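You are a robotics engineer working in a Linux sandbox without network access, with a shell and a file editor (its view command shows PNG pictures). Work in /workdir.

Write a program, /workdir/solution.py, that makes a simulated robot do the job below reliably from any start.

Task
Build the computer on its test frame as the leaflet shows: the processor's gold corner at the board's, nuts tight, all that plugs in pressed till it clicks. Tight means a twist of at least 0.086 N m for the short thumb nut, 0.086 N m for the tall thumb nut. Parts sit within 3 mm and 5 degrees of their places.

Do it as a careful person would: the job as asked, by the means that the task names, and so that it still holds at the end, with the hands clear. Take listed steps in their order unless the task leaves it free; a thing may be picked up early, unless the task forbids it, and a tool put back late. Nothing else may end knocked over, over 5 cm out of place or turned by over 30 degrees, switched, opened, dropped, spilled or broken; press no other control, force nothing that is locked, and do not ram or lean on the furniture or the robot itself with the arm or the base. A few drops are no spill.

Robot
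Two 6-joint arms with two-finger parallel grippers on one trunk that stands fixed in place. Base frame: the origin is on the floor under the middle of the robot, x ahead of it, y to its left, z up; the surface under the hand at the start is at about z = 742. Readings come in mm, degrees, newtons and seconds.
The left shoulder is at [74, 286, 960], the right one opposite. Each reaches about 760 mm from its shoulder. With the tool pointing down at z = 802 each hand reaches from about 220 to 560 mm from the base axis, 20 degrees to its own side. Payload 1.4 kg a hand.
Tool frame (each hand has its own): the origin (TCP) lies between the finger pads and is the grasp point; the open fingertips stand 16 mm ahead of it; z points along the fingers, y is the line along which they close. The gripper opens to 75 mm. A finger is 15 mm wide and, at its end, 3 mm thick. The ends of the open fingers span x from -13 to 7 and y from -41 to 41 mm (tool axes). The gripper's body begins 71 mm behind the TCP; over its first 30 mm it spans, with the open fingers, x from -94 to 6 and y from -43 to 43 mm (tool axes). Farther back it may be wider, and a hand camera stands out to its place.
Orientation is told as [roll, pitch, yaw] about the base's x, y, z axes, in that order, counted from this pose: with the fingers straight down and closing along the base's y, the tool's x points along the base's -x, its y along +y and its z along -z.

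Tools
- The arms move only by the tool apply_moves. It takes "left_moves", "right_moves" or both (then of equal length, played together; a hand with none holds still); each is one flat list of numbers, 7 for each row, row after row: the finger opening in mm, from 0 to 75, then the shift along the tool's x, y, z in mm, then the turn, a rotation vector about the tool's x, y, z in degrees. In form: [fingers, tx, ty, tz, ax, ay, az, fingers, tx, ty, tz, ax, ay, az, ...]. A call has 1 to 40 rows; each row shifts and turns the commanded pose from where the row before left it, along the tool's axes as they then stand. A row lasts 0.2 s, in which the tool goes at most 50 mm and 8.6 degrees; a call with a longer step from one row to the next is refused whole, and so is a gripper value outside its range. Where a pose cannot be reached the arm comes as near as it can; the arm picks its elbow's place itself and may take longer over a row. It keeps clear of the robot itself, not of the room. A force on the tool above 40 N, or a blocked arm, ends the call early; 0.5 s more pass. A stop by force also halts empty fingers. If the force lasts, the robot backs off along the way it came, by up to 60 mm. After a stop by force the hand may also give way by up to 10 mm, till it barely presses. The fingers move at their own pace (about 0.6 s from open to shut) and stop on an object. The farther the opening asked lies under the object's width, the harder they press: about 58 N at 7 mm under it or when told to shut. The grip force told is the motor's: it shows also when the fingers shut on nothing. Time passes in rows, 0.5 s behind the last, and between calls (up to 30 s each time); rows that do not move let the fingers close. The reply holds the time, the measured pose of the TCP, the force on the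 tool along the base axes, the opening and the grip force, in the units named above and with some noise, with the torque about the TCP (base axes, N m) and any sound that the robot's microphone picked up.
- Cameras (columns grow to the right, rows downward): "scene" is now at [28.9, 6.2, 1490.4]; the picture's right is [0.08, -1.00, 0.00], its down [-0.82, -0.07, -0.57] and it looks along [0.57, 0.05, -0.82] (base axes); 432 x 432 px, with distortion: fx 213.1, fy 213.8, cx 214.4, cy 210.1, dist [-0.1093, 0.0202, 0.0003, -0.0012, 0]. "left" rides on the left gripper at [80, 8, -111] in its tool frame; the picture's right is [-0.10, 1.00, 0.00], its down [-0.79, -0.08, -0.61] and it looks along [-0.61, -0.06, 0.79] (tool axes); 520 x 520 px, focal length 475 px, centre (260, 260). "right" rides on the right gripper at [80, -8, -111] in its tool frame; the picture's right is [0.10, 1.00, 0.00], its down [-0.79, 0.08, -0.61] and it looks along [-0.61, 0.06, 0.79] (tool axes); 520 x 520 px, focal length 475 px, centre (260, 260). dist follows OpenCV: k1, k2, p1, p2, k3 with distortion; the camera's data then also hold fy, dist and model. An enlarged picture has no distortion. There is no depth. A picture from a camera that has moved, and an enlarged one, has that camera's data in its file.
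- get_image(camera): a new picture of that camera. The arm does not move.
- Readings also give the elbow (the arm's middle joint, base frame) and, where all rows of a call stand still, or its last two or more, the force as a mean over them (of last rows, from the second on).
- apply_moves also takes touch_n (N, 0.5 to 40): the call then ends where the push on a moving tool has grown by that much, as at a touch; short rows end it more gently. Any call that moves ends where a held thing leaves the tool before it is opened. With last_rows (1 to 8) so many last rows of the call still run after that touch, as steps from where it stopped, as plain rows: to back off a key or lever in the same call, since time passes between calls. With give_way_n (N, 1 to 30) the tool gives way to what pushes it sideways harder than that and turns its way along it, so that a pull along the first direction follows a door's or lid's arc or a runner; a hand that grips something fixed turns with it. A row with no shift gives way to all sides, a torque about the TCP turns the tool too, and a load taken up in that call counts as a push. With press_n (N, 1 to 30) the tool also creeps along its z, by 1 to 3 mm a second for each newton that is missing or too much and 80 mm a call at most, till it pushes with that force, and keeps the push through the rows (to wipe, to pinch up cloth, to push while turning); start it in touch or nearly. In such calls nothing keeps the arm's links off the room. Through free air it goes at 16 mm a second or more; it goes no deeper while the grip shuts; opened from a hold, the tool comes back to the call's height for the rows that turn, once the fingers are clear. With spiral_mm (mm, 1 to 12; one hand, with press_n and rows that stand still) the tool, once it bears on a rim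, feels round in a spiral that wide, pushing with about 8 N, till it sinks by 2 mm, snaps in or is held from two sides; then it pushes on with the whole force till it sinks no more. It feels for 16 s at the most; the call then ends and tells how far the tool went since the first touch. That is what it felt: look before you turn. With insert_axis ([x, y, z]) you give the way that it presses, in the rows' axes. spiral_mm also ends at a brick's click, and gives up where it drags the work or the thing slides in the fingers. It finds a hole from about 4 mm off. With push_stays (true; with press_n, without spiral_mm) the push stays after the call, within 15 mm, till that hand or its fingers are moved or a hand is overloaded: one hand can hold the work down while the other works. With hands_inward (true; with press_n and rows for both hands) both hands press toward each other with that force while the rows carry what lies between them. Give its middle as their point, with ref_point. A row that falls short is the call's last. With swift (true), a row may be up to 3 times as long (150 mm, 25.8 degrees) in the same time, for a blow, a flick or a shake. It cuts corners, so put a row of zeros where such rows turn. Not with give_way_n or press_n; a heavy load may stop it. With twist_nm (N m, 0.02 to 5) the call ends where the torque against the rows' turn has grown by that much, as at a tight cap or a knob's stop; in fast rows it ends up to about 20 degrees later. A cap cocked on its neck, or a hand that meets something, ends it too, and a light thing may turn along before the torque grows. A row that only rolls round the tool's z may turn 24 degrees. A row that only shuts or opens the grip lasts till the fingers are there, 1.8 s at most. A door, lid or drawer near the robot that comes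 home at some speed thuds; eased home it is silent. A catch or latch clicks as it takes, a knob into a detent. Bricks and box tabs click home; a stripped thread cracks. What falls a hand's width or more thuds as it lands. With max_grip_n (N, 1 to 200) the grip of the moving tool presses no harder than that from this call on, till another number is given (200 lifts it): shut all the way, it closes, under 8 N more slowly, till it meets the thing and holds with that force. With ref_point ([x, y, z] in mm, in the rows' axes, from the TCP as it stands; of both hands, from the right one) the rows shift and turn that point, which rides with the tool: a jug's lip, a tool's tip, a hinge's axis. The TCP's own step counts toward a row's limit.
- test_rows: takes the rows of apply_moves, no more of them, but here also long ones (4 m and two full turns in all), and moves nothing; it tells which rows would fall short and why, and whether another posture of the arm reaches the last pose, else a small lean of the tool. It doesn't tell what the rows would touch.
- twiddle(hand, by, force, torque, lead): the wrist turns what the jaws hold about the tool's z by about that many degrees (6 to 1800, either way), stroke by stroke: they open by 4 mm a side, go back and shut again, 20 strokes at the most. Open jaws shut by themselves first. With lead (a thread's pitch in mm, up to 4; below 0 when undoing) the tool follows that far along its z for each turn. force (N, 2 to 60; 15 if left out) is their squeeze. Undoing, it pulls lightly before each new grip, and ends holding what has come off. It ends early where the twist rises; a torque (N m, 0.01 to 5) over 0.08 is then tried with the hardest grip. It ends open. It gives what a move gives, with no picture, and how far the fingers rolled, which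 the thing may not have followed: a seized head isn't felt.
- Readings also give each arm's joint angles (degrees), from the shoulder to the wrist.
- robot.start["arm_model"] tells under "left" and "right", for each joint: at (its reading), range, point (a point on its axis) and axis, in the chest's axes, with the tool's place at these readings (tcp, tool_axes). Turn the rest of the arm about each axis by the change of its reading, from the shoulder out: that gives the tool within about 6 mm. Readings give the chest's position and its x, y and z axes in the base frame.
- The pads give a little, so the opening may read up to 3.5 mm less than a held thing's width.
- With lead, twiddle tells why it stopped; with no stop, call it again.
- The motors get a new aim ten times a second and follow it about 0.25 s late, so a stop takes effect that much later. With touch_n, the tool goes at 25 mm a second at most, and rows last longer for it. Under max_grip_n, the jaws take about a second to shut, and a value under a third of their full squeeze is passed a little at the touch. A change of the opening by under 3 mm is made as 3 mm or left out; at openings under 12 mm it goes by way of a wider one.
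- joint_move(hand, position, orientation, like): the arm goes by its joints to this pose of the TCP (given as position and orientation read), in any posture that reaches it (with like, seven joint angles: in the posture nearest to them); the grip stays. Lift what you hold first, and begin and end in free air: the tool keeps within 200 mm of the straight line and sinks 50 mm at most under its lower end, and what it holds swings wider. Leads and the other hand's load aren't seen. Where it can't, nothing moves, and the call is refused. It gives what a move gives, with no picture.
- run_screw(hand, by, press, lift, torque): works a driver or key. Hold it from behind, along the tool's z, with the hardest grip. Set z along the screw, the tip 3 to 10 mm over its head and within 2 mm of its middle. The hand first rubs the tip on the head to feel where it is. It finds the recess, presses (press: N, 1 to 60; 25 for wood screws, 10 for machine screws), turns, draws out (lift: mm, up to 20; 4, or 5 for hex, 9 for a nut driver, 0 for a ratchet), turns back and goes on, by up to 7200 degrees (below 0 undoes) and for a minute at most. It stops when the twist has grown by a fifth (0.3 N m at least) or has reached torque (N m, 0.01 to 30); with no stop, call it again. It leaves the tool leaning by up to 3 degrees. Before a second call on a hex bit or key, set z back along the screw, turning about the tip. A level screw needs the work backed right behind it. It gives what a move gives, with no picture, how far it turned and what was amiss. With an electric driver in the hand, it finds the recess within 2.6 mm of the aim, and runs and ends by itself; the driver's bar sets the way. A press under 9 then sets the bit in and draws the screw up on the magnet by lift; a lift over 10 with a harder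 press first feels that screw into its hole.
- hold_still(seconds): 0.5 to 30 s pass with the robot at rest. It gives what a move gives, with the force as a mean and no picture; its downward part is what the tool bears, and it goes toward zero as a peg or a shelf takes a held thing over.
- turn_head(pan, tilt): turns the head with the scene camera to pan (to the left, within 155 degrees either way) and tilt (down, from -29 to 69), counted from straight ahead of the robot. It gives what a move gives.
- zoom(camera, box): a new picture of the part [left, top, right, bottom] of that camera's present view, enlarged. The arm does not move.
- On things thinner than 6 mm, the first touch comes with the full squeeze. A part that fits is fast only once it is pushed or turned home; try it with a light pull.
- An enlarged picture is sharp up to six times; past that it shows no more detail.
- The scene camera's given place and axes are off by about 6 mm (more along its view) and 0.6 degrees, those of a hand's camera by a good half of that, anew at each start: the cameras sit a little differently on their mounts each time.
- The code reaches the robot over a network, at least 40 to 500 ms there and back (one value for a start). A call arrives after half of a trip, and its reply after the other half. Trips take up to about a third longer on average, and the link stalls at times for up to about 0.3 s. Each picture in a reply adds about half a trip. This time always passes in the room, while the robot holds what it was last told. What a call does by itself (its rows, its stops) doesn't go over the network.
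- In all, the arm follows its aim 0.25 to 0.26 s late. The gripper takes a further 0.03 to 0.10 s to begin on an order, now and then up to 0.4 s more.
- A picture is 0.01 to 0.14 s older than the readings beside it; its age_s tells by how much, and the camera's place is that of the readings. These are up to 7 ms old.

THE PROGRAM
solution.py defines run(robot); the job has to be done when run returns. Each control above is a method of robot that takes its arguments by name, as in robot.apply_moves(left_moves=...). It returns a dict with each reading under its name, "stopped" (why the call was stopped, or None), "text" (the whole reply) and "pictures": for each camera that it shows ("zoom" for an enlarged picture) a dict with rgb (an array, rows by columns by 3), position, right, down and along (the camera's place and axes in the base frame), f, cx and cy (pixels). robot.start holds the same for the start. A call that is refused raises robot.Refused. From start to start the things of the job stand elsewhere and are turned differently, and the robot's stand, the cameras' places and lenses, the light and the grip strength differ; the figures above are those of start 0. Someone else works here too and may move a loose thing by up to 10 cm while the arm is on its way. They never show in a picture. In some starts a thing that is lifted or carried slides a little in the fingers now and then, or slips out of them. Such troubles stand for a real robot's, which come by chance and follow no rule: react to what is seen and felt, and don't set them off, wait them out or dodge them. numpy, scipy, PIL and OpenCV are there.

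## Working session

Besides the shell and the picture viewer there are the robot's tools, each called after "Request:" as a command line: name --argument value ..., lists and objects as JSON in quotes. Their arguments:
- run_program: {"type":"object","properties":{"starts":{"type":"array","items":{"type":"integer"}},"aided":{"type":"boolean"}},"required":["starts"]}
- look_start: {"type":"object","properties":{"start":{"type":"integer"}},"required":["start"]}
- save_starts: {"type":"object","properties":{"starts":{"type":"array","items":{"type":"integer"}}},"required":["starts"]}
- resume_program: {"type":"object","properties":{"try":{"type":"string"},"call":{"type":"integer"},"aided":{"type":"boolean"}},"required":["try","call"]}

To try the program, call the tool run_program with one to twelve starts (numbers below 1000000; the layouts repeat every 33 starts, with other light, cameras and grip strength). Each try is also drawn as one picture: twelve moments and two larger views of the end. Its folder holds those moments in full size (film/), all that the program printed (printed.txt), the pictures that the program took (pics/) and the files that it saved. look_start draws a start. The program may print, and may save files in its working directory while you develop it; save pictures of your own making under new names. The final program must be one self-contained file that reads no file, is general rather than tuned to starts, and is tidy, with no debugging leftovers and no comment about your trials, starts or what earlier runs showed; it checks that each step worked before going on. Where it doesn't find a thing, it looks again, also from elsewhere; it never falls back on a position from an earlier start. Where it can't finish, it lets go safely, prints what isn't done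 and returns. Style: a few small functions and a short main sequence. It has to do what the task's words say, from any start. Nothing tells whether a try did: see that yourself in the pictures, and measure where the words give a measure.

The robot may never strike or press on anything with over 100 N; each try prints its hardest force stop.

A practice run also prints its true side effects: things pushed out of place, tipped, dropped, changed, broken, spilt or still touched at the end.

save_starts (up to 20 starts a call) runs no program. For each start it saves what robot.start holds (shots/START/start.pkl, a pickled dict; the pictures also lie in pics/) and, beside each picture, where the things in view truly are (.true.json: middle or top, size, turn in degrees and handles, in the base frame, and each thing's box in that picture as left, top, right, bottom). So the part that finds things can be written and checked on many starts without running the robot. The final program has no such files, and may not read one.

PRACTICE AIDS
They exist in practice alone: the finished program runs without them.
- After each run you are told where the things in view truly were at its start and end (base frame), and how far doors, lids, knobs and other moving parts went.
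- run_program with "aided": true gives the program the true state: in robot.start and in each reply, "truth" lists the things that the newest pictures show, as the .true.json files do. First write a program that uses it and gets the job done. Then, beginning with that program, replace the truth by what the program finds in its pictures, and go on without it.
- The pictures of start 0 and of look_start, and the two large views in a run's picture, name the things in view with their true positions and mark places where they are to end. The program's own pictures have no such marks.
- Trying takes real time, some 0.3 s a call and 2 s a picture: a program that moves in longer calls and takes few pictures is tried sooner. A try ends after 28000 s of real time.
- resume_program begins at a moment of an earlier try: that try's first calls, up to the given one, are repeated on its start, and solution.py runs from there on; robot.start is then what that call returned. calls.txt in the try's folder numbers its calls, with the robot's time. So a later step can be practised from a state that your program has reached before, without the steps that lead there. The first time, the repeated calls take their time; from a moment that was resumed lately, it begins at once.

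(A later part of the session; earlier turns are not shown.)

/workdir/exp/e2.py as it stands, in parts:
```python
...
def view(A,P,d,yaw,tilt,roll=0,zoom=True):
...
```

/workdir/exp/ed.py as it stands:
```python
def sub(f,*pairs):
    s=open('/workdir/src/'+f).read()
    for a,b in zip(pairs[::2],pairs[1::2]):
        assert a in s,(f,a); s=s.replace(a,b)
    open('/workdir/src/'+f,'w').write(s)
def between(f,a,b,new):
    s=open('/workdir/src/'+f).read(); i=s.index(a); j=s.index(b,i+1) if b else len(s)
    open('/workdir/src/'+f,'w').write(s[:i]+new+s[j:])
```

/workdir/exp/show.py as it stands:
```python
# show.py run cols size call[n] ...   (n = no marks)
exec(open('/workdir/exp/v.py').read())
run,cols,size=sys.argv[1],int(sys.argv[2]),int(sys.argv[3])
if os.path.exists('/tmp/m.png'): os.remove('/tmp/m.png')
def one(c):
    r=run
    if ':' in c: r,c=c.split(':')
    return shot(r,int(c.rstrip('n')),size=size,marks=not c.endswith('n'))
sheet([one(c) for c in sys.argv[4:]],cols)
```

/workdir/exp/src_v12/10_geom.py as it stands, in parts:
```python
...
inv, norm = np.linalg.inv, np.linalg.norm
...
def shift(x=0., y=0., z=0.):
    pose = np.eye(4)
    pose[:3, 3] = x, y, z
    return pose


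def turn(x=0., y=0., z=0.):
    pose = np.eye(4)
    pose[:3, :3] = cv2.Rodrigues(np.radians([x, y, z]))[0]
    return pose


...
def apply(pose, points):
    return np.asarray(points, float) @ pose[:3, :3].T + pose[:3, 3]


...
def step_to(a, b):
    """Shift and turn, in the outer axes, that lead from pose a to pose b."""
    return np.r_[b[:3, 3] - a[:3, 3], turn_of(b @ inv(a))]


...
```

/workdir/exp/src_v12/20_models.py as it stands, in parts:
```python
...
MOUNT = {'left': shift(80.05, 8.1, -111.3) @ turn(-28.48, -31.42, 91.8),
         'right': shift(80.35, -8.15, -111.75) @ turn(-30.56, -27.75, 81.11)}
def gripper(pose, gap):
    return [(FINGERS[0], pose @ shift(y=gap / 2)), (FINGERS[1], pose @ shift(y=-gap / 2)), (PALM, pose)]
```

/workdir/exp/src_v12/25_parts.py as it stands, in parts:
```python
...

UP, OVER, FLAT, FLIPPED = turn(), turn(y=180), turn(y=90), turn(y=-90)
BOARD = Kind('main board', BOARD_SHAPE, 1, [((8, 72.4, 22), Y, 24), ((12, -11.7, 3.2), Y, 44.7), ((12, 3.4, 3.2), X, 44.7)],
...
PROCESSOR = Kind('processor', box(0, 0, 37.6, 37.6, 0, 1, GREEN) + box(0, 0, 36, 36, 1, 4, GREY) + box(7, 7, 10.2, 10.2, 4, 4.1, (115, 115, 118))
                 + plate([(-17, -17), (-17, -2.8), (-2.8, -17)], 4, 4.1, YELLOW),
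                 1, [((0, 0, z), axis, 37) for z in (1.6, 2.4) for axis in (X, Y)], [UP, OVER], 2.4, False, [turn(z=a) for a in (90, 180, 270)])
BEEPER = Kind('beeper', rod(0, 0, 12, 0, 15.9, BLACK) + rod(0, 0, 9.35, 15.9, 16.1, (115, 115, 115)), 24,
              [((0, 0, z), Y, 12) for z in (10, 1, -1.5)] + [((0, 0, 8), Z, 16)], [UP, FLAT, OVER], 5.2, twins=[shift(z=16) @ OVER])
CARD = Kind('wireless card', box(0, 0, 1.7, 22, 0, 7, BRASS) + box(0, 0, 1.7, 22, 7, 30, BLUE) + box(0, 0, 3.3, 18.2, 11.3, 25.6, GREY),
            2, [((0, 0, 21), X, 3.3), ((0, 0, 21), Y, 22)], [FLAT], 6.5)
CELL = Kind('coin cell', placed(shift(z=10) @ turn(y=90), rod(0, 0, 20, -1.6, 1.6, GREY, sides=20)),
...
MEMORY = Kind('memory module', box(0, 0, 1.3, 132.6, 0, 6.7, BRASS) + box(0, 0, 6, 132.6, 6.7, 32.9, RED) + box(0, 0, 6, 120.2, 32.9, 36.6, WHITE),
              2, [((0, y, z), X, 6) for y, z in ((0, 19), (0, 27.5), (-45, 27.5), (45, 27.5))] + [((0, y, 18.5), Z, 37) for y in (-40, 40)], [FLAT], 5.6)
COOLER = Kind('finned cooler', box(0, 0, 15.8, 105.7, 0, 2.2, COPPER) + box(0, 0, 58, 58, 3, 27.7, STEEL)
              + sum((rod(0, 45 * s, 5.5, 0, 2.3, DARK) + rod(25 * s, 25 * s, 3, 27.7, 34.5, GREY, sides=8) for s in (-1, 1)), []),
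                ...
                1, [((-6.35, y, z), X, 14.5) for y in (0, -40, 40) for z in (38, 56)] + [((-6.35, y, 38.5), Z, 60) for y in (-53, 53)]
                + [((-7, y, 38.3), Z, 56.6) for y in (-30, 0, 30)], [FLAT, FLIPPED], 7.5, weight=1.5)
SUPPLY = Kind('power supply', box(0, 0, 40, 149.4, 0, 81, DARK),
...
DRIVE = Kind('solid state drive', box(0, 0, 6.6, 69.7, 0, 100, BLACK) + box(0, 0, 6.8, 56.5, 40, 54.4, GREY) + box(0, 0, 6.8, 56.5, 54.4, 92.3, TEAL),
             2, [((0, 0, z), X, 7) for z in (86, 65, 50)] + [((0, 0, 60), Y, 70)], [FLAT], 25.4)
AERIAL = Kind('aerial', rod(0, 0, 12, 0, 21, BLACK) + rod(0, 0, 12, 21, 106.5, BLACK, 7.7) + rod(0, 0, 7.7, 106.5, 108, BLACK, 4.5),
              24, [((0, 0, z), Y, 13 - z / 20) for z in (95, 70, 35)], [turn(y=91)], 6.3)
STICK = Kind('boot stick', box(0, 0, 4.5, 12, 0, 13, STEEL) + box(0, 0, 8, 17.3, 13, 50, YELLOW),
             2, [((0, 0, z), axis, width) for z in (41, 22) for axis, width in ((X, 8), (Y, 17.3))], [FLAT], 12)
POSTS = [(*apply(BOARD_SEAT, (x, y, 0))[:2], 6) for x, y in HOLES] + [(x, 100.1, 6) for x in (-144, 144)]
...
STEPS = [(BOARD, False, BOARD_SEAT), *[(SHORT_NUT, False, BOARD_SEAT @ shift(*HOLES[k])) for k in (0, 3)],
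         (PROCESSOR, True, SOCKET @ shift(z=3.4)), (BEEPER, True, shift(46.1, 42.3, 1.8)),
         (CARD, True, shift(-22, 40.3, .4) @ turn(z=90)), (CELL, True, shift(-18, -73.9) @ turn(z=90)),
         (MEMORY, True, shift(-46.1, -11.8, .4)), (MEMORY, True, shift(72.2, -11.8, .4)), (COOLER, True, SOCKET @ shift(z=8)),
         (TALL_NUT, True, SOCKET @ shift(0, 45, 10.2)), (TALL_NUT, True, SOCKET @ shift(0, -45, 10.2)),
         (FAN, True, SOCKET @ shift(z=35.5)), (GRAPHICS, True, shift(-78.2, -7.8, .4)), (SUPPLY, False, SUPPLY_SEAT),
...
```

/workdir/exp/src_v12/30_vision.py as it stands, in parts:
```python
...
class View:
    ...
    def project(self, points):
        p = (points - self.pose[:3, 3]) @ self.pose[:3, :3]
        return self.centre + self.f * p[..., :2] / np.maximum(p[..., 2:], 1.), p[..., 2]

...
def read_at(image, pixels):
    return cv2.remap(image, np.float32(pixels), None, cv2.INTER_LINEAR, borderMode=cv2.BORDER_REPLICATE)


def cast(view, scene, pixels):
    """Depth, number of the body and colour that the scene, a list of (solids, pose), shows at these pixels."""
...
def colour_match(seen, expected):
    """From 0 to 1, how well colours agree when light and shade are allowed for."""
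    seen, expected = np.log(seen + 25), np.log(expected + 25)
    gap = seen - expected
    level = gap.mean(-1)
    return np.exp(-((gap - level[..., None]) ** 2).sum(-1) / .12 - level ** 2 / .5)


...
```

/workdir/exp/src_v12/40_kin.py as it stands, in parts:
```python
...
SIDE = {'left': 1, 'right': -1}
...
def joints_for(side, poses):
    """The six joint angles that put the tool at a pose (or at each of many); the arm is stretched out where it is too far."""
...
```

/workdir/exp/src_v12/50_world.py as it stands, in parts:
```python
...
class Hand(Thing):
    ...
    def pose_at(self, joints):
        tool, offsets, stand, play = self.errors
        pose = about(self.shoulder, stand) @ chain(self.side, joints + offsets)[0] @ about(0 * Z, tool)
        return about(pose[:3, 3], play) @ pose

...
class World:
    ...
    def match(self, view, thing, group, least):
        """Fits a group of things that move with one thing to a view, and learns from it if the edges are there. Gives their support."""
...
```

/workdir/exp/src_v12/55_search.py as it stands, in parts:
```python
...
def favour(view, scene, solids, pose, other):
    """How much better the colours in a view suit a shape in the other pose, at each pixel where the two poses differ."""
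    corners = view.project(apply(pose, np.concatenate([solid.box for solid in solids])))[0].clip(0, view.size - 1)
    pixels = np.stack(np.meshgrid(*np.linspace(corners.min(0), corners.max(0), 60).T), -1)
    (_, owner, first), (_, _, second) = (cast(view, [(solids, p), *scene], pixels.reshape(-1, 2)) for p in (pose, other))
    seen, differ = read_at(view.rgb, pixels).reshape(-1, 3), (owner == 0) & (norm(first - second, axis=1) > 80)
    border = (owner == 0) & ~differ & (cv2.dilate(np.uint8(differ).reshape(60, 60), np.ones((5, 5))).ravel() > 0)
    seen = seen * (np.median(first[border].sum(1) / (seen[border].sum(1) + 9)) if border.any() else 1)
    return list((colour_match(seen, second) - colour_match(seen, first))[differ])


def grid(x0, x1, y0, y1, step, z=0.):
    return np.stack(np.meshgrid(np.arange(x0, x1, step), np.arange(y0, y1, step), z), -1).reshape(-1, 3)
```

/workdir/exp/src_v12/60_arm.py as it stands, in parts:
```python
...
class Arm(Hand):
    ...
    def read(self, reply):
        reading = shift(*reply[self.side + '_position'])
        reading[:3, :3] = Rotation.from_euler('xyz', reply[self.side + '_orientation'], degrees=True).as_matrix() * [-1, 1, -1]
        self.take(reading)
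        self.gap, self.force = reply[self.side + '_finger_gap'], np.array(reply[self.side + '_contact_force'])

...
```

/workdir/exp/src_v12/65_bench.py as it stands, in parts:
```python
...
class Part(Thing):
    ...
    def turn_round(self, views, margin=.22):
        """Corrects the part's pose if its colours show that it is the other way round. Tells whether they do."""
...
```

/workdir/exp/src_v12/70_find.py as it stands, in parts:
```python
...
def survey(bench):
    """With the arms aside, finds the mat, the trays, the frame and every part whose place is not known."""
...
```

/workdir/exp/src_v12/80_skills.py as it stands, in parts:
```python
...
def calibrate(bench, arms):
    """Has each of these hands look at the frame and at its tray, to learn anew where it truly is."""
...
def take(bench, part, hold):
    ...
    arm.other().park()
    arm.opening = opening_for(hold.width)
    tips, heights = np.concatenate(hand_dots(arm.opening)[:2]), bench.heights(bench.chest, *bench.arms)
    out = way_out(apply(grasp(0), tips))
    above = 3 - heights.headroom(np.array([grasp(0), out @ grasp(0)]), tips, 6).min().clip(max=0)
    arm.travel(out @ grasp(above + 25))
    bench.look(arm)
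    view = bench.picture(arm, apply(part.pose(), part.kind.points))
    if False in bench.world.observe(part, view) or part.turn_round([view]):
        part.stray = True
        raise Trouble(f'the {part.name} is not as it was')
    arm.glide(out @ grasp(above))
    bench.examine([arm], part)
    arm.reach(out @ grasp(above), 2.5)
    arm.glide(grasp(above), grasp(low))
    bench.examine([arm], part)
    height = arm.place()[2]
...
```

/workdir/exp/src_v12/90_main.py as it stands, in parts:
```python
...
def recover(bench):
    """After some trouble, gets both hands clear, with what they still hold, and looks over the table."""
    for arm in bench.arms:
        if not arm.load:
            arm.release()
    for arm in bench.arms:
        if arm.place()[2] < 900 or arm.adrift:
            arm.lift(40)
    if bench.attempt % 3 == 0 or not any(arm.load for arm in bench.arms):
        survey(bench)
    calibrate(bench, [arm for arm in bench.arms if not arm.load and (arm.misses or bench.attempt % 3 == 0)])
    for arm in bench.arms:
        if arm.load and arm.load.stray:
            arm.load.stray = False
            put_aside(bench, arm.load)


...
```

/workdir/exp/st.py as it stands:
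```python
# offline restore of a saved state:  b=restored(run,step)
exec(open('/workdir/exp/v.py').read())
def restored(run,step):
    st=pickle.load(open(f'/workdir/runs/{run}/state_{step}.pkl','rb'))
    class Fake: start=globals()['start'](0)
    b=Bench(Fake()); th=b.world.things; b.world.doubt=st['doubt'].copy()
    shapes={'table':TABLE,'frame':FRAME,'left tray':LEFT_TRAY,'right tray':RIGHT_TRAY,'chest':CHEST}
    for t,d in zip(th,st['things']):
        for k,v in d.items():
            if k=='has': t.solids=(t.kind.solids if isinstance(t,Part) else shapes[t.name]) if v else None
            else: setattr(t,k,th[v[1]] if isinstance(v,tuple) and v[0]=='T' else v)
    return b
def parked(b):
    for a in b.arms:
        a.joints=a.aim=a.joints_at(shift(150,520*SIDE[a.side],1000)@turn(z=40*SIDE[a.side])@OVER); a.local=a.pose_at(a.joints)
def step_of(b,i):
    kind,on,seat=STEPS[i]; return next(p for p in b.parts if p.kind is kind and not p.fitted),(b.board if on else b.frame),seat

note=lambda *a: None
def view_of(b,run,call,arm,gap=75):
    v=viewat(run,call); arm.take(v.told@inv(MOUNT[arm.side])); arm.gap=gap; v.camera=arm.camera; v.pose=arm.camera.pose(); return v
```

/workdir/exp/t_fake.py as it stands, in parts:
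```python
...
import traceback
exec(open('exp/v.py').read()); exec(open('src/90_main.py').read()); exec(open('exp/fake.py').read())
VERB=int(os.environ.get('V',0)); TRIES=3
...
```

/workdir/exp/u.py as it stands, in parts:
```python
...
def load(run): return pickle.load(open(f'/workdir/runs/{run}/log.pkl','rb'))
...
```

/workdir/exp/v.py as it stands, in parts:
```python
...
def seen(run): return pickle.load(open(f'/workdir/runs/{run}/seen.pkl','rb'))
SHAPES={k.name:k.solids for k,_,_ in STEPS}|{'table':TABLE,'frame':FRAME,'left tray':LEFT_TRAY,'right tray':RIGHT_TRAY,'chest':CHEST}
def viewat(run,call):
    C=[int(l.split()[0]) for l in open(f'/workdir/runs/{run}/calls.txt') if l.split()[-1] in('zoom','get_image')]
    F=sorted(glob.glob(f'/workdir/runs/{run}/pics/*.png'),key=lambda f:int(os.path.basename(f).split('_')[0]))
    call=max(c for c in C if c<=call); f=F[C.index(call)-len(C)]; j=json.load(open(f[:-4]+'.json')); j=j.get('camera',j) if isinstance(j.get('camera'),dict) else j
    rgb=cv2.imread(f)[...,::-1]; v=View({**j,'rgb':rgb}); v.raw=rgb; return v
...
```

```bash
cd /workdir; python - <<'E'
exec(open('exp/ed.py').read())
sub('55_search.py',
"""    corners = view.project(apply(pose, np.concatenate([solid.box for solid in solids])))[0].clip(0, view.size - 1)
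""","""    corners = view.project(np.concatenate([apply(p, solid.box) for solid in solids for p in (pose, other)]))[0].clip(0, view.size - 1)
""",
"(owner == 0) & (norm(first - second, axis=1) > 80)","norm(first - second, axis=1) > 80")
sub('25_parts.py',
"""UP, OVER, FLAT, FLIPPED =""","""def upended(height):
    return [shift(z=height) @ turn(x=180)]


UP, OVER, FLAT, FLIPPED =""",
"twins=[shift(z=16) @ OVER])","twins=upended(16))",
"((0, 0, 21), Y, 22)], [FLAT], 6.5)","((0, 0, 21), Y, 22)], [FLAT], 6.5, twins=upended(30))",
"""(45, 27.5))] + [((0, y, 18.5), Z, 37) for y in (-40, 40)], [FLAT], 5.6)""","""(45, 27.5))] + [((0, y, 18.5), Z, 37) for y in (-40, 40)],
              [FLAT], 5.6, twins=upended(38))""",
"[FLAT, FLIPPED], 7.5, weight=1.5)","[FLAT, FLIPPED], 7.5, twins=upended(77), weight=1.5)",
"[FLAT], 25.4)","[FLAT], 25.4, twins=upended(100))",
"[FLAT], 12)","[FLAT], 12, twins=upended(50))",
"[turn(y=91)], 6.3)","[turn(y=91)], 6.3, twins=upended(108))")
E
cat > exp/t_twin.py <<'E'
exec(open('/workdir/exp/v.py').read())
import collections
K={k.name:k for k,_,_ in STEPS}; R=collections.defaultdict(list)
for run in sys.argv[1:]:
    S=seen(run)['seen']; last={}
    for e in S:
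        k=K.get(e['name'])
        if not k or not len(k.twins) or not e['support']: continue
        last[e['name']]=last.get(e['name'],0)+1
        if last[e['name']]>24: continue
        v=viewat(run,e['call']); v.pose=e['camera']
        scene=[(SHAPES[n],P) for n,P in e['poses'] if not np.allclose(P,e['pose'])]+[b for P,g in e['hands'] for b in gripper(P,g)]
        best=-9
        for t in k.twins:
            votes=favour(v,scene,k.solids,e['pose'],e['pose']@t); best=max(best,sum(votes)/(len(votes)+45))
        R[k.name].append((round(float(best),2),run[-2:],e['call']))
for n,r in R.items():
    a=np.array([x[0] for x in r]); print(n,len(a),np.percentile(a,[5,25,50,75,95]),sorted(r)[::-1][:9])
E
export OMP_NUM_THREADS=1; (python exp/t_twin.py 038_start70 038_start78 038_start81 038_start82 > /tmp/a.txt &  python exp/t_twin.py 038_start83 038_start69 038_start73 038_start68 > /tmp/b.txt; wait); cat /tmp/a.txt /tmp/b.txt
```

```text
beeper 81 [-0.64 -0.57 -0.5  -0.19  0.05] [(0.35, '70', 395), (0.09, '82', 478), (0.09, '82', 476), (0.08, '82', 537), (0.05, '70', 390), (0.01, '78', 420), (0.0, '70', 387), (0.0, '70', 49), (-0.0, '70', 42)]
processor 47 [-0.37 -0.29 -0.25 -0.2  -0.13] [(-0.07, '70', 333), (-0.11, '70', 334), (-0.12, '70', 337), (-0.14, '70', 340), (-0.14, '70', 326), (-0.15, '81', 397), (-0.15, '70', 345), (-0.16, '78', 362), (-0.17, '81', 404)]
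wireless card 37 [-0.54 -0.47 -0.31 -0.23 -0.13] [(0.17, '82', 584), (0.08, '82', 580), (-0.18, '70', 423), (-0.19, '81', 499), (-0.2, '82', 585), (-0.2, '70', 417), (-0.22, '81', 496), (-0.22, '81', 492), (-0.22, '78', 449)]
memory module 76 [-0.77 -0.73 -0.66 -0.53 -0.33] [(-0.22, '78', 495), (-0.27, '82', 657), (-0.28, '78', 553), (-0.3, '78', 555), (-0.34, '82', 626), (-0.37, '78', 493), (-0.42, '82', 659), (-0.44, '82', 661), (-0.44, '82', 630)]
graphics card 50 [-0.56 -0.4  -0.24 -0.13  0.09] [(0.24, '70', 836), (0.13, '70', 839), (0.13, '70', 829), (0.04, '70', 842), (0.02, '82', 1060), (0.02, '70', 843), (0.01, '70', 837), (-0.0, '82', 1057), (-0.0, '70', 840)]
solid state drive 75 [-0.69 -0.58 -0.04  0.15  0.38] [(0.65, '70', 893), (0.52, '70', 906), (0.43, '70', 909), (0.39, '70', 912), (0.37, '70', 895), (0.35, '70', 920), (0.34, '78', 964), (0.33, '70', 936), (0.33, '70', 922)]
boot stick 57 [-0.8  -0.66 -0.53 -0.43 -0.22] [(-0.0, '82', 1197), (-0.17, '82', 1194), (-0.21, '70', 980), (-0.22, '70', 974), (-0.23, '70', 971), (-0.27, '70', 979), (-0.29, '78', 1033), (-0.32, '81', 1081), (-0.32, '78', 977)]
aerial 80 [-0.66 -0.55 -0.49 -0.36 -0.14] [(0.0, '81', 1107), (-0.0, '70', 1068), (-0.09, '81', 1124), (-0.09, '70', 1066), (-0.14, '78', 1056), (-0.15, '78', 1090), (-0.17, '81', 1110), (-0.17, '78', 1093), (-0.19, '78', 1087)]
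beeper 81 [-0.64 -0.57 -0.42 -0.16  0.  ] [(0.46, '68', 462), (0.14, '83', 414), (0.1, '73', 411), (0.03, '83', 447), (0.0, '83', 76), (-0.01, '83', 453), (-0.02, '73', 418), (-0.04, '68', 509), (-0.06, '83', 456)]
processor 48 [-0.44 -0.3  -0.21 -0.12 -0.04] [(0.15, '68', 399), (0.0, '68', 401), (-0.04, '83', 402), (-0.05, '83', 401), (-0.08, '83', 398), (-0.08, '83', 394), (-0.09, '83', 395), (-0.09, '73', 365), (-0.09, '68', 451)]
wireless card 33 [-0.53 -0.44 -0.32 -0.23 -0.12] [(0.03, '68', 562), (-0.09, '68', 559), (-0.14, '68', 556), (-0.19, '69', 468), (-0.2, '83', 486), (-0.2, '69', 465), (-0.21, '73', 452), (-0.21, '73', 448), (-0.23, '73', 445)]
memory module 76 [-0.75 -0.7  -0.64 -0.52 -0.41] [(-0.31, '68', 695), (-0.38, '69', 512), (-0.39, '69', 514), (-0.4, '69', 543), (-0.41, '69', 541), (-0.42, '73', 574), (-0.42, '68', 683), (-0.43, '83', 574), (-0.43, '69', 545)]
graphics card 66 [-0.58 -0.45 -0.28 -0.11  0.38] [(0.53, '68', 1151), (0.53, '68', 1102), (0.42, '68', 1130), (0.39, '68', 1126), (0.35, '68', 1153), (0.31, '68', 1172), (0.29, '68', 1169), (0.26, '68', 1099), (0.25, '68', 1164)]
solid state drive 72 [-0.64 -0.58 -0.11  0.05  0.26] [(0.36, '83', 1051), (0.31, '83', 1084), (0.3, '83', 1090), (0.28, '83', 1087), (0.24, '83', 1054), (0.19, '69', 1011), (0.19, '69', 1008), (0.18, '68', 1950), (0.18, '68', 1921)]
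boot stick 42 [-0.6  -0.57 -0.44 -0.37 -0.23] [(-0.22, '83', 1120), (-0.22, '73', 1030), (-0.23, '73', 1033), (-0.24, '83', 1116), (-0.24, '73', 1027), (-0.28, '83', 1113), (-0.3, '73', 1032), (-0.3, '73', 1024), (-0.36, '83', 1119)]
aerial 76 [-0.59 -0.52 -0.44 -0.33  0.05] [(0.15, '83', 1175), (0.11, '83', 1178), (0.09, '83', 1170), (0.06, '68', 2000), (0.05, '68', 1998), (0.03, '68', 1996), (-0.01, '83', 1181), (-0.1, '83', 1213), (-0.15, '83', 1131)]
```

```bash
cd /workdir; python exp/show.py 038_start70 4 330 893 906 909 038_start83:1051 836 395 038_start68:1099 038_start68:462
```

```text
(no output)
```

View /tmp/m.png

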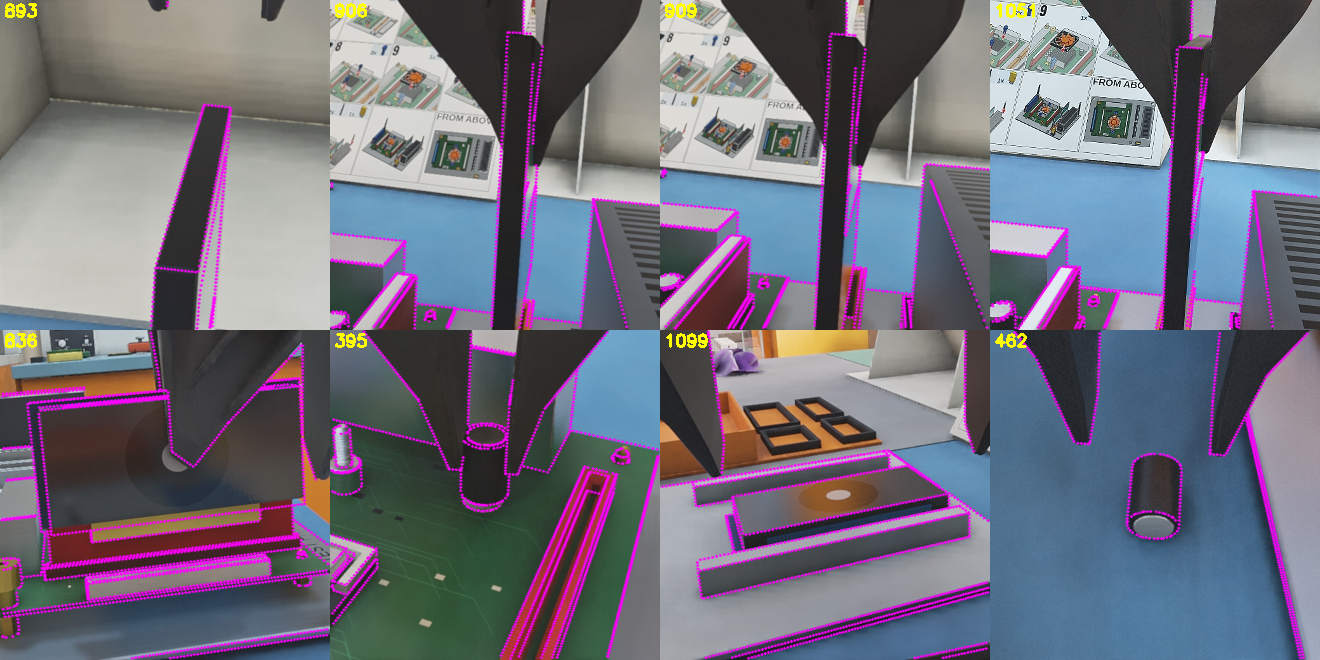

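```bash
cd /workdir; python - <<'E'
exec(open('exp/ed.py').read())
between('55_search.py','def favour(','def grid(','''def favour(view, scene, solids, pose, other):
    """How much better a view's colours suit a shape in the other pose, at each pixel where the poses differ. Steep faces only mirror."""
    corners = view.project(np.concatenate([apply(p, solid.box) for solid in solids for p in (pose, other)]))[0].clip(0, view.size - 2)
    columns, rows = np.linspace(corners.min(0), corners.max(0) + 1, 70).T
    pixels = np.stack(np.meshgrid(columns, rows), -1)
    depths, (owner, _), (first, second) = zip(*(cast(view, [(solids, p), *scene], pixels.reshape(-1, 2)) for p in (pose, other)))
    slope = view.f * np.hypot(*np.gradient(np.log(depths).reshape(2, 70, 70), rows, columns, axis=(1, 2))).max(0).ravel()
    seen, differ = read_at(view.rgb, pixels).reshape(-1, 3), norm(first - second, axis=1) > 80
    border = (owner == 0) & ~differ & (cv2.dilate(np.uint8(differ).reshape(70, 70), np.ones((5, 5))).ravel() > 0)
    seen = seen * (np.median(first[border].sum(1) / (seen[border].sum(1) + 9)) if border.any() else 1)
    return list((colour_match(seen, second) - colour_match(seen, first))[differ & (slope < 3)])


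''')
E
export OMP_NUM_THREADS=1; (python exp/t_twin.py 038_start70 038_start78 038_start81 038_start82 > /tmp/a.txt &  python exp/t_twin.py 038_start83 038_start69 038_start73 038_start68 > /tmp/b.txt; wait); cat /tmp/a.txt /tmp/b.txt | cut -c1-250
```

```text
beeper 81 [-0.66 -0.57 -0.51  0.    0.  ] [(0.41, '70', 395), (0.14, '70', 376), (0.03, '78', 420), (0.01, '70', 358), (0.0, '82', 549), (0.0, '82', 537), (0.0, '82', 534), (0.0, '82', 531), (0.0, '82', 526)]
processor 47 [-0.39 -0.3  -0.24 -0.17  0.  ] [(0.0, '70', 344), (0.0, '70', 339), (0.0, '70', 336), (0.0, '70', 333), (-0.11, '70', 334), (-0.12, '70', 337), (-0.14, '70', 340), (-0.14, '70', 326), (-0.15, '81', 397)]
wireless card 37 [-0.67 -0.51 -0.37 -0.3  -0.17] [(0.2, '82', 584), (0.1, '82', 580), (-0.24, '70', 423), (-0.26, '70', 417), (-0.27, '82', 585), (-0.27, '81', 499), (-0.28, '81', 496), (-0.28, '70', 420), (-0.29, '78', 449)]
memory module 76 [-0.8  -0.76 -0.7  -0.59 -0.38] [(-0.25, '78', 495), (-0.32, '78', 555), (-0.33, '82', 657), (-0.36, '78', 553), (-0.39, '82', 626), (-0.41, '78', 493), (-0.49, '82', 659), (-0.5, '82', 645), (-0.5, '82', 630)]
graphics card 50 [-0.55 -0.44 -0.18 -0.1   0.09] [(0.32, '70', 836), (0.17, '70', 839), (0.15, '70', 842), (0.01, '81', 902), (-0.01, '82', 1060), (-0.03, '82', 1057), (-0.03, '81', 899), (-0.04, '70', 837), (-0.05, '70', 829)]
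solid state drive 75 [-0.71 -0.59  0.    0.    0.07] [(0.1, '82', 1137), (0.1, '82', 1134), (0.1, '82', 1131), (0.08, '70', 906), (0.07, '70', 909), (0.02, '81', 1009), (0.02, '70', 949), (0.02, '70', 946), (0.02, '70', 912)]
boot stick 57 [-0.83 -0.69 -0.56 -0.45 -0.26] [(0.0, '82', 1197), (0.0, '82', 1194), (-0.25, '70', 980), (-0.26, '70', 974), (-0.27, '70', 971), (-0.28, '70', 979), (-0.33, '78', 977), (-0.36, '81', 1081), (-0.36, '78', 1033)]
aerial 80 [-0.66 -0.6  -0.52 -0.19  0.  ] [(0.0, '81', 1138), (0.0, '81', 1135), (0.0, '81', 1110), (0.0, '81', 1107), (0.0, '78', 1087), (-0.04, '78', 1090), (-0.04, '70', 1046), (-0.05, '70', 1068), (-0.07, '82', 1262)]
beeper 81 [-0.66 -0.58 -0.33  0.    0.  ] [(0.48, '68', 462), (0.0, '83', 456), (0.0, '83', 453), (0.0, '83', 450), (0.0, '83', 447), (0.0, '83', 414), (0.0, '83', 76), (0.0, '83', 70), (0.0, '83', 68)]
processor 48 [-0.38 -0.21 -0.11  0.    0.  ] [(0.15, '68', 399), (0.0, '83', 406), (0.0, '83', 401), (0.0, '83', 394), (0.0, '73', 364), (0.0, '73', 361), (0.0, '73', 355), (0.0, '69', 385), (0.0, '69', 380)]
wireless card 33 [-0.68 -0.53 -0.4  -0.28 -0.25] [(-0.2, '68', 562), (-0.24, '69', 465), (-0.25, '83', 486), (-0.25, '69', 468), (-0.26, '68', 559), (-0.27, '83', 483), (-0.27, '73', 452), (-0.28, '73', 448), (-0.28, '69', 452)]
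memory module 76 [-0.78 -0.73 -0.66 -0.57 -0.38] [(-0.24, '83', 578), (-0.34, '83', 574), (-0.35, '68', 695), (-0.35, '68', 683), (-0.39, '83', 571), (-0.39, '83', 562), (-0.4, '73', 574), (-0.41, '73', 553), (-0.47, '83', 610)]
graphics card 66 [-0.57 -0.45 -0.22 -0.04  0.41] [(0.59, '68', 1151), (0.59, '68', 1102), (0.47, '68', 1130), (0.43, '68', 1126), (0.37, '68', 1153), (0.32, '68', 1104), (0.28, '68', 1099), (0.27, '73', 897), (0.23, '73', 894)]
solid state drive 72 [-0.66 -0.6   0.    0.    0.  ] [(0.08, '83', 1087), (0.02, '73', 1002), (0.0, '83', 1090), (0.0, '83', 1084), (0.0, '83', 1073), (0.0, '83', 1068), (0.0, '83', 1066), (0.0, '83', 1057), (0.0, '83', 1054)]
boot stick 42 [-0.72 -0.62 -0.46 -0.41 -0.26] [(-0.26, '83', 1120), (-0.26, '73', 1033), (-0.26, '73', 1030), (-0.28, '83', 1116), (-0.29, '73', 1027), (-0.32, '83', 1113), (-0.34, '73', 1024), (-0.35, '73', 1032), (-0.39, '83', 1119)]
aerial 76 [-0.65 -0.59 -0.41 -0.2   0.04] [(0.49, '68', 1996), (0.46, '68', 1998), (0.14, '68', 2000), (0.08, '83', 1175), (0.02, '83', 1178), (0.0, '83', 1181), (0.0, '83', 1180), (0.0, '83', 1170), (-0.02, '69', 1069)]
```

```bash
cd /workdir; python - <<'E'
exec(open('exp/ed.py').read())
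sub('25_parts.py',"[turn(y=91)], 6.3, twins=upended(108))","[turn(y=91)], 6.3)")
sub('80_skills.py',"or part.turn_round([view]):","or (part.kind is PROCESSOR or not part.parent) and part.turn_round([view]):")
sub('90_main.py',
"""    if bench.attempt % 3 == 0 or not any(arm.load for arm in bench.arms):
        survey(bench)
    calibrate(bench, [arm for arm in bench.arms if not arm.load and (arm.misses or bench.attempt % 3 == 0)])
    for arm in bench.arms:
        if arm.load and arm.load.stray:
""","""    afresh = bench.attempt % 3 == 0
    if afresh or not any(arm.load for arm in bench.arms):
        survey(bench)
    calibrate(bench, [arm for arm in bench.arms if not arm.load and (arm.misses or afresh)])
    for arm in bench.arms:
        if arm.load and (arm.load.stray or afresh):
""")
E
W=150 bash exp/tr.sh 038_start82 18 95 2 | grep -v "nut\|beeper" | head -120
```

```text
18 t48 ~ 18 frame 0.31 [-11.4 12.5 -16.4 2.9 1.4 -2.8] 0.3s
18 t48 ~ 18 right tray 0.19! [0 0 0 0 0 0] 0.3s
18 t48 ~ 18 left 0.64 [0.4 2.2 -2.6 0 -0.1 0.1] 0.1s
19 t55  l n23 p[265.4 -36.6 932.6] F[-2.2 2.5 -1] g75.0
20 t55 ~ 20 frame 0.15! [0 0 0 0 0 -0] 0.3s
20 t55 ~ 20 right tray 0.34 [-1.3 33.7 -25.4 5.9 2.2 0.8] 0.2s
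20 t55 ~ 20 left 0.68 [-0.1 0 0.1 0 0 -0] 0.0s
21 t64  l n30 p[301.8 408.9 934.5] F[2.3 1.3 1.6] g75.0
22 t64 ~ 22 frame 0.17! [0 0 0 0 0 -0] 0.2s
22 t64 ~ 22 main board 0.27 [0.8 -7.9 4 -0.9 -0.2 -0.1] 0.3s
22 t64 ~ 22 left tray 0.22! [0 0 0 0 0 0] 0.6s
22 t64 ~ 22 left 0.51 [0 0 0 0 0 0] 0.1s
23 t70  l n22 p[147.7 519.2 999.9] F[0.1 -0.6 -0.6] g75.0
24 t76  r n21 p[340.3 -135.8 932.1] F[-0.2 -0.1 1.4] g75.0
25 t76 ~ 25 frame 0.47 [13.5 15.9 -1.2 0.8 0.3 0.3] 0.2s
25 t76 ~ 25 main board 0.43 [-0.7 0.3 -0.3 0 0.1 0] 0.1s
25 t76 ~ 25 left tray 0.43 [0 0.1 -0.1 0 0 0] 0.1s
25 t76 ~ 25 right 0.67 [0.9 0.3 -2 -0.1 -0.2 0] 0.1s
26 t83  r n23 p[268.8 45.9 935.9] F[-0.7 -0.8 -1.3] g75.0
27 t83 ~ 27 frame 0.52 [3.4 -11.2 6.6 -2.4 -0.2 -0] 0.2s
27 t83 ~ 27 main board 0.35 [-0.2 0.2 -0.6 -0.1 0.1 -0.1] 0.2s
27 t83 ~ 27 left tray 0.44 [0 -0.2 -0.1 0 0 0] 0.1s
27 t83 ~ 27 right tray 0.42 [-0.3 -0.1 0.5 -0.1 0 -0] 0.1s
27 t83 ~ 27 right 0.69 [0 0 -0.1 0 0 0] 0.1s
28 t88  r n13 p[305.3 -170.5 934.6] F[1.4 2.8 0] g75.0
29 t88 ~ 29 right tray 0.42 [1.3 0 -0.4 -0.2 0.1 -0.2] 0.6s
29 t88 ~ 29 right 0.60 [0 0 -0.1 0 0 0] 0.1s
29 t88 handles [-44 -24 0] [((14.1), array([78.1, -50 , 28.3]), 0), ((8.5), array([-113.9, 82.7, 23]), 10)]
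30 t104  r n22 p[148.2 -519.2 998.4] F[0.1 0.8 -1.3] g75.0
31 t105  l n1 p[148.1 521 1000] F[-1.6 -0.4 -0.6] g26.9
32 t114  l n40 p[370.5 78.8 823.2] F[-0.8 0.8 0.6] g26.9
33 t115  l n1 p[370.5 78.7 823.2] F[-1.7 2.5 1] g26.9
34 t115 ~ 34 frame 0.13! [0 0 0 0 0 -0] 0.9s
34 t115 ~ 34 left 0.49 [0 0 0.1 0 0 0] 0.1s
35 t117  l n2 p[373.2 80.5 798.2] F[0.4 -0.7 2.4] g26.9
36 t117 ~ 36 frame 0.06! [0 0 0 0 0 -0] 1.0s
36 t117 TROUBLE the left hand has lost its bearings
37 t120  l n1 p[372.4 81.4 797.3] F[0.4 -1.1 0.9] g26.9
38 t121  r n1 p[148.2 -519.5 998.7] F[-0.4 0.1 0] g75.0
39 t122  l n3 p[373 81 838.5] F[-0.8 1.5 -2.9] g26.9
40 t131  l n40 p[149.7 517.3 997.5] F[0 0.2 -1.1] g26.9
52 t131 ~ 0 left tray 0.56 [0.2 0 -0.1 0 0 -0] 0.5s
52 t131 ~ 0 right tray 0.56 [-0.1 0.1 0.3 0 0 -0] 0.4s
52 t131 ~ 0 frame 0.59 [0 0 -0.2 0 0 0] 0.1s
53 t145  l n23 p[288.1 85.7 938.8] F[0.1 0.6 1.3] g75.0
54 t145 ~ 54 frame 0.43 [-7.9 28.9 -23.9 5.5 2.5 -2.5] 0.2s
54 t145 ~ 54 right tray 0.23! [0 0 0 0 0 -0] 0.3s
54 t145 ~ 54 left 0.57 [0 0 0 0 0 -0] 0.0s
55 t152  l n26 p[481.9 217.3 863.9] F[-3.2 -0.9 0.1] g75.0
56 t152 ~ 56 frame 0.27 [0.8 -25.3 31.2 -5.1 1.3 1.6] 0.3s
56 t152 ~ 56 main board 0.42 [-1.2 4.2 -1.1 -0.6 -0.1 0.5] 0.1s
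56 t152 ~ 56 right tray 0.12! [0 0 0 0 0 0] 0.2s
56 t152 ~ 56 left 0.60 [0 0 0 0 0 -0] 0.0s
57 t158  l n16 p[276.9 376.5 933.5] F[1.8 0.2 0.4] g75.0
58 t158 ~ 58 frame 0.35 [4.6 -12.1 13.6 -1.4 -0.2 -0.2] 0.3s
58 t158 ~ 58 main board 0.30 [1.8 -4.9 -2.3 -0.2 0.2 -0.3] 0.4s
58 t158 ~ 58 left tray 0.24! [0 0 0 0 0 0] 0.4s
58 t158 handles [-50 -18 0] [((14.1), array([78.1, -52.1, 28.1]), 10), ((8.5), array([-108 , 79.7, 22.3]), 20)]
59 t163  l n1 p[272.4 382.2 931.5] F[-0.5 0 0.2] g27.2
60 t169  l n25 p[379.1 77 822.8] F[-1.9 1.4 0.4] g27.2
61 t169 ~ 61 frame 0.19! [0 0 0 0 0 -0] 0.7s
62 t172  l n2 p[377.3 77.5 797.8] F[0.4 0.4 1.2] g27.2
63 t172 ~ 63 frame 0.19! [0 0 0 0 0 -0] 0.9s
63 t172 TROUBLE the left hand has lost its bearings
64 t174  l n1 p[377.4 77.5 797.8] F[0.3 0.6 0.3] g27.2
65 t175  r n1 p[149.6 -520.1 999.2] F[0.4 -0.5 -1.1] g75.0
66 t176  l n3 p[377 78.4 837.8] F[-0.7 -0.1 -2.5] g27.2
67 t185  l n39 p[153.1 519.2 998.6] F[-0.3 -0.6 -0.7] g27.2
79 t185 ~ 0 left tray 0.55 [0 -0.1 0.1 0 0 -0] 0.2s
79 t185 ~ 0 right tray 0.56 [-0.1 0 0.1 0 0 -0] 0.3s
79 t185 ~ 0 frame 0.61 [-2.9 2.4 -0.1 0 0 -0.1] 0.1s
80 t201  l n33 p[431.5 172.7 938.4] F[0.2 0.8 -0.6] g75.0
81 t201 ~ 81 frame 0.24 [-18.7 7.5 -6.1 1.6 2.1 -3.2] 0.4s
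81 t201 ~ 81 right tray 0.14! [0 0 0 0 0 -0] 0.3s
82 t210  l n30 p[270.2 -33.6 932.7] F[-0.1 2.2 0.2] g75.0
83 t210 ~ 83 frame 0.44 [0.5 35.1 -13.8 3.7 3.9 -0.5] 0.5s
83 t210 ~ 83 right tray 0.37 [-1.5 10 -4.1 0.6 0.5 -0.2] 0.5s
84 t214  l n11 p[346.4 153.8 932.5] F[2.1 -1.2 -0.4] g75.0
85 t214 ~ 85 main board 0.35 [5.4 -5.3 -4.9 -0.8 0.7 -0.4] 0.3s
85 t214 ~ 85 left tray 0.37 [0.8 0.7 -0.8 0.1 0.2 -0] 0.4s
85 t214 handles [-50 -18 0] [((14.1), array([78.1, -50 , 28.3]), 0), ((8.5), array([-113.9, 82.5, 22.1]), 10)]
86 t219  l n1 p[338.7 155.6 934.1] F[0.8 -1.5 1.5] g27.2
87 t226  l n33 p[379.7 84.2 823.2] F[-1.8 1.8 0.7] g27.2
88 t226 ~ 88 frame 0.25 [5.5 7.6 0.5 0.2 0.2 0.5] 0.4s
89 t229  l n2 p[384.2 80.2 798.8] F[0.8 -0.9 1.4] g27.2
90 t229 ~ 90 frame 0.12! [0 0 0 0 0 -0] 0.3s
91 t231  l n2 p[381.9 80.9 777.4] F[-1 1.2 0.6] g27.2
92 t232  r n1 p[150.1 -519.1 999.4] F[-0.7 0.3 -1.2] g21.1
93 t240  r n31 p[508.8 -108.6 806.1] F[-0.5 0.2 -1.4] g21.1
94 t240 ~ 94 frame 0.45 [-4.9 1.1 2 0.1 -0.2 0] 0.1s
94 t240 ~ 94 right 0.54 [0 0 0.1 0 0 -0.1] 0.0s
95 t241  r n1 p[520.4 -113.6 800.2] F[2.4 1.6 1] g21.1
```

```bash
cd /workdir; python exp/show.py 038_start82 3 440 18 20 54 56 81 88; python - <<'E'
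exec(open('/workdir/exp/st.py').read())
for run in sorted(glob.glob('runs/03[248]_*')):
    run=run[5:]; b=restored(run,12); out=[]
    for a in b.arms:
        T=shift(350,100*SIDE[a.side],900)@OVER; q=joints_for(a.side,T)
        s=step_to(T@MOUNT[a.side],a.pose_at(q)@a.camera.local); out.append(np.round(s,1))
    L=[l.split() for l in open(f'runs/{run}/trace.txt') if ' ~ ' in l and 17<int(l.split()[0])<30]
    m=[[w for w in l if re.match(r'0\.\d\d!?$',w)][:1] for l in L if l[4] not in('left','right') or l[5]=='tray']
    print(run,*out,' '.join(x[0][1:] for x in m if x))
E
```

```text
032_start35 [-2.7  2.2 -3.4 -1.6 -2.3 -0.7] [ 6.3 -3.1  2.2  0.2  0.1  2.2] .58 .51 .60 .46 .69 .55 .53 .50 .51 .48 .46 .33 .42 .50 .40
032_start36 [ 0.4 -8.3 -1.6 -1.8 -0.   1.6] [ 2.  -7.5 -7.2 -1.6 -0.1  2.1] .55 .56 .50 .53 .54 .56 .53 .52 .43 .46 .70 .54 .45
032_start38 [-0.1 -4.  -0.2  2.5  1.3  2.3] [-8.7 -4.5  1.4 -2.  -1.2  3.7] .51 .54 .51 .59 .51 .52 .51 .46 .41 .62 .54 .73 .60 .55 .45 .58
032_start39 [-6.5  9.2  2.4 -1.7  0.1 -1.8] [ 0.6 -0.1 -6.2 -1.5 -0.   3.5] .52 .44 .47 .52 .50 .48 .52 .47 .47 .49 .45 .53 .46
032_start40 [-11.    4.8   3.1  -0.8  -0.9  -0.8] [ 4.3 -0.9 -3.8 -1.6  3.3 -2.3] .55 .73 .59 .61 .75 .75 .54 .63 .56 .57 .45 .38 .38 .54 .43 .39 .40 .45 .38
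032_start41 [-1.5 -3.2  3.8  1.3  1.   0.3] [ 1.9 -5.1 -0.3  0.5  0.9  0.9] .56 .49 .56 .52 .51 .51 .54 .55 .59 .54 .52 .59 .56 .64 .46
032_start43 [-10.   -0.5   3.8   0.8  -0.2  -3.9] [-4.4 -3.  -2.9 -2.3  0.5  1.9] .47 .44 .37 .42 .42 .37 .47 .49 .56 .24! .39 .43 .56 .61
032_start44 [6.7 4.6 2.1 4.2 5.  1.8] [  5.5 -12.4   6.4  -1.3   4.1   2.7] .51 .47 .45 .47 .51 .47 .54 .54 .45 .40 .59 .52 .51
034_start33 [-12.4  -4.   -0.6   1.   -1.6   2.8] [-7.1  7.8 -6.3  0.8 -2.1 -1.8] .39 .35 .40 .36 .39 .48 .42 .43 .44 .34 .46 .44 .48 .39
034_start34 [ 2.2  7.7  0.4 -1.4  1.3  0.3] [ 7.4  9.2 -9.1  2.1 -1.9 -2.4] .59 .62 .52 .81 .55 .55 .60 .57 .62 .52 .42 .40 .54 .43 .42 .52 .70 .49
034_start35 [-2.7  2.  -3.3 -1.6 -2.2 -0.7] [ 6.1 -2.9  2.2  0.2  0.1  2.2] .57 .50 .60 .43 .69 .53 .54 .51 .52 .47 .46 .41 .41 .47 .40
034_start42 [-3.8  8.5  2.6  1.8  0.4 -3.2] [-4.8  7.9  4.   0.7 -0.2 -3.7] .53 .46 .58 .43 .53 .56 .54 .44 .41 .51 .42 .45 .55 .39
034_start46 [ 7.7 11.7 10.  -0.1  3.3 -3.8] [ -1.  -10.9   4.6  -0.7   1.3   0.6] .62 .55 .46 .51 .52 .52 .54 .54 .51 .59 .45 .49 .50 .50
034_start47 [-6.  -6.  -8.4  0.2 -1.4 -0.2] [ 5.7 -2.7 -3.8 -2.7  1.9  1.4] .58 .53 .55 .83 .49 .53 .51 .55 .38 .37 .40 .45 .53 .64 .45
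034_start51 [-0.2  5.8  6.1  1.9  0.4 -0.5] [ 4.3  3.5  0.2  0.5  0.6 -1.1] .56 .55 .51 .65 .52 .56 .52 .58 .49 .44 .44 .44 .74 .42 .45 .39
034_start52 [ 3.7 -4.   2.7  4.7  2.9  0.5] [-0.1 -4.8 -0.9 -0.6  1.3 -3.9] .51 .52 .50 .57 .50 .55 .57 .55 .49 .68 .55 .53 .53 .49
038_start68 [-6.6 -0.5 -7.5 -1.7 -2.7 -0.4] [-2.3 -2.1  0.5  0.2  0.3  2.6] .44 .55 .44 .41 .40 .53 .46 .47 .42 .43 .50 .45
038_start69 [-10.7  -1.5   5.3  -1.4  -0.2   2.1] [ 3.1 -6.3 -6.6 -1.1 -0.5  2.7] .45 .46 .57 .53 .48 .50 .56 .45 .42 .54 .78 .60 .56 .61
038_start70 [ 1.5  7.6 -3.8  3.6  2.5 -1.3] [-7.5  3.1 -4.6 -0.2 -1.1  0. ] .53 .46 .46 .46 .45 .63 .49 .50 .45 .37 .39 .44 .42 .44 .45 .40
038_start73 [ 4.6  2.7 -3.8 -0.3 -1.2 -0.3] [14.   1.2  5.2 -2.1  2.8 -1.6] .49 .55 .52 .68 .61 .60 .40 .42 .40 .65 .50 .56 .48 .48 .36
038_start78 [12.6  4.8  1.7  0.   2.4  1.1] [ 0.3  7.8 -0.4  0.6 -1.5 -1. ] .50 .74 .44 .61 .56 .57 .50 .43 .42 .52 .40 .41 .45 .54
038_start81 [-4.8  4.7  2.1  2.3  0.4 -2.4] [ 2.3 -1.  -0.3 -1.   3.6  0.9] .52 .45 .46 .46 .52 .54 .47 .37 .36 .47 .37 .46 .48 .40 .40
038_start82 [-11.3 -24.5 -10.7  -1.1  -7.3   3.6] [-5.8 -7.1  1.9 -0.3 -0.2 -0.4] .31 .19! .15! .34 .17! .27 .22! .47 .43 .43 .52 .35 .44 .42 .42
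038_start83 [-0.2 -1.  -1.3 -1.   0.1  1.6] [-2.2 -0.8  5.  -0.5  2.3 -3.9] .54 .52 .40 .48 .46 .62 .51 .53 .58 .59 .49 .56 .60 .55 .51 .45
```

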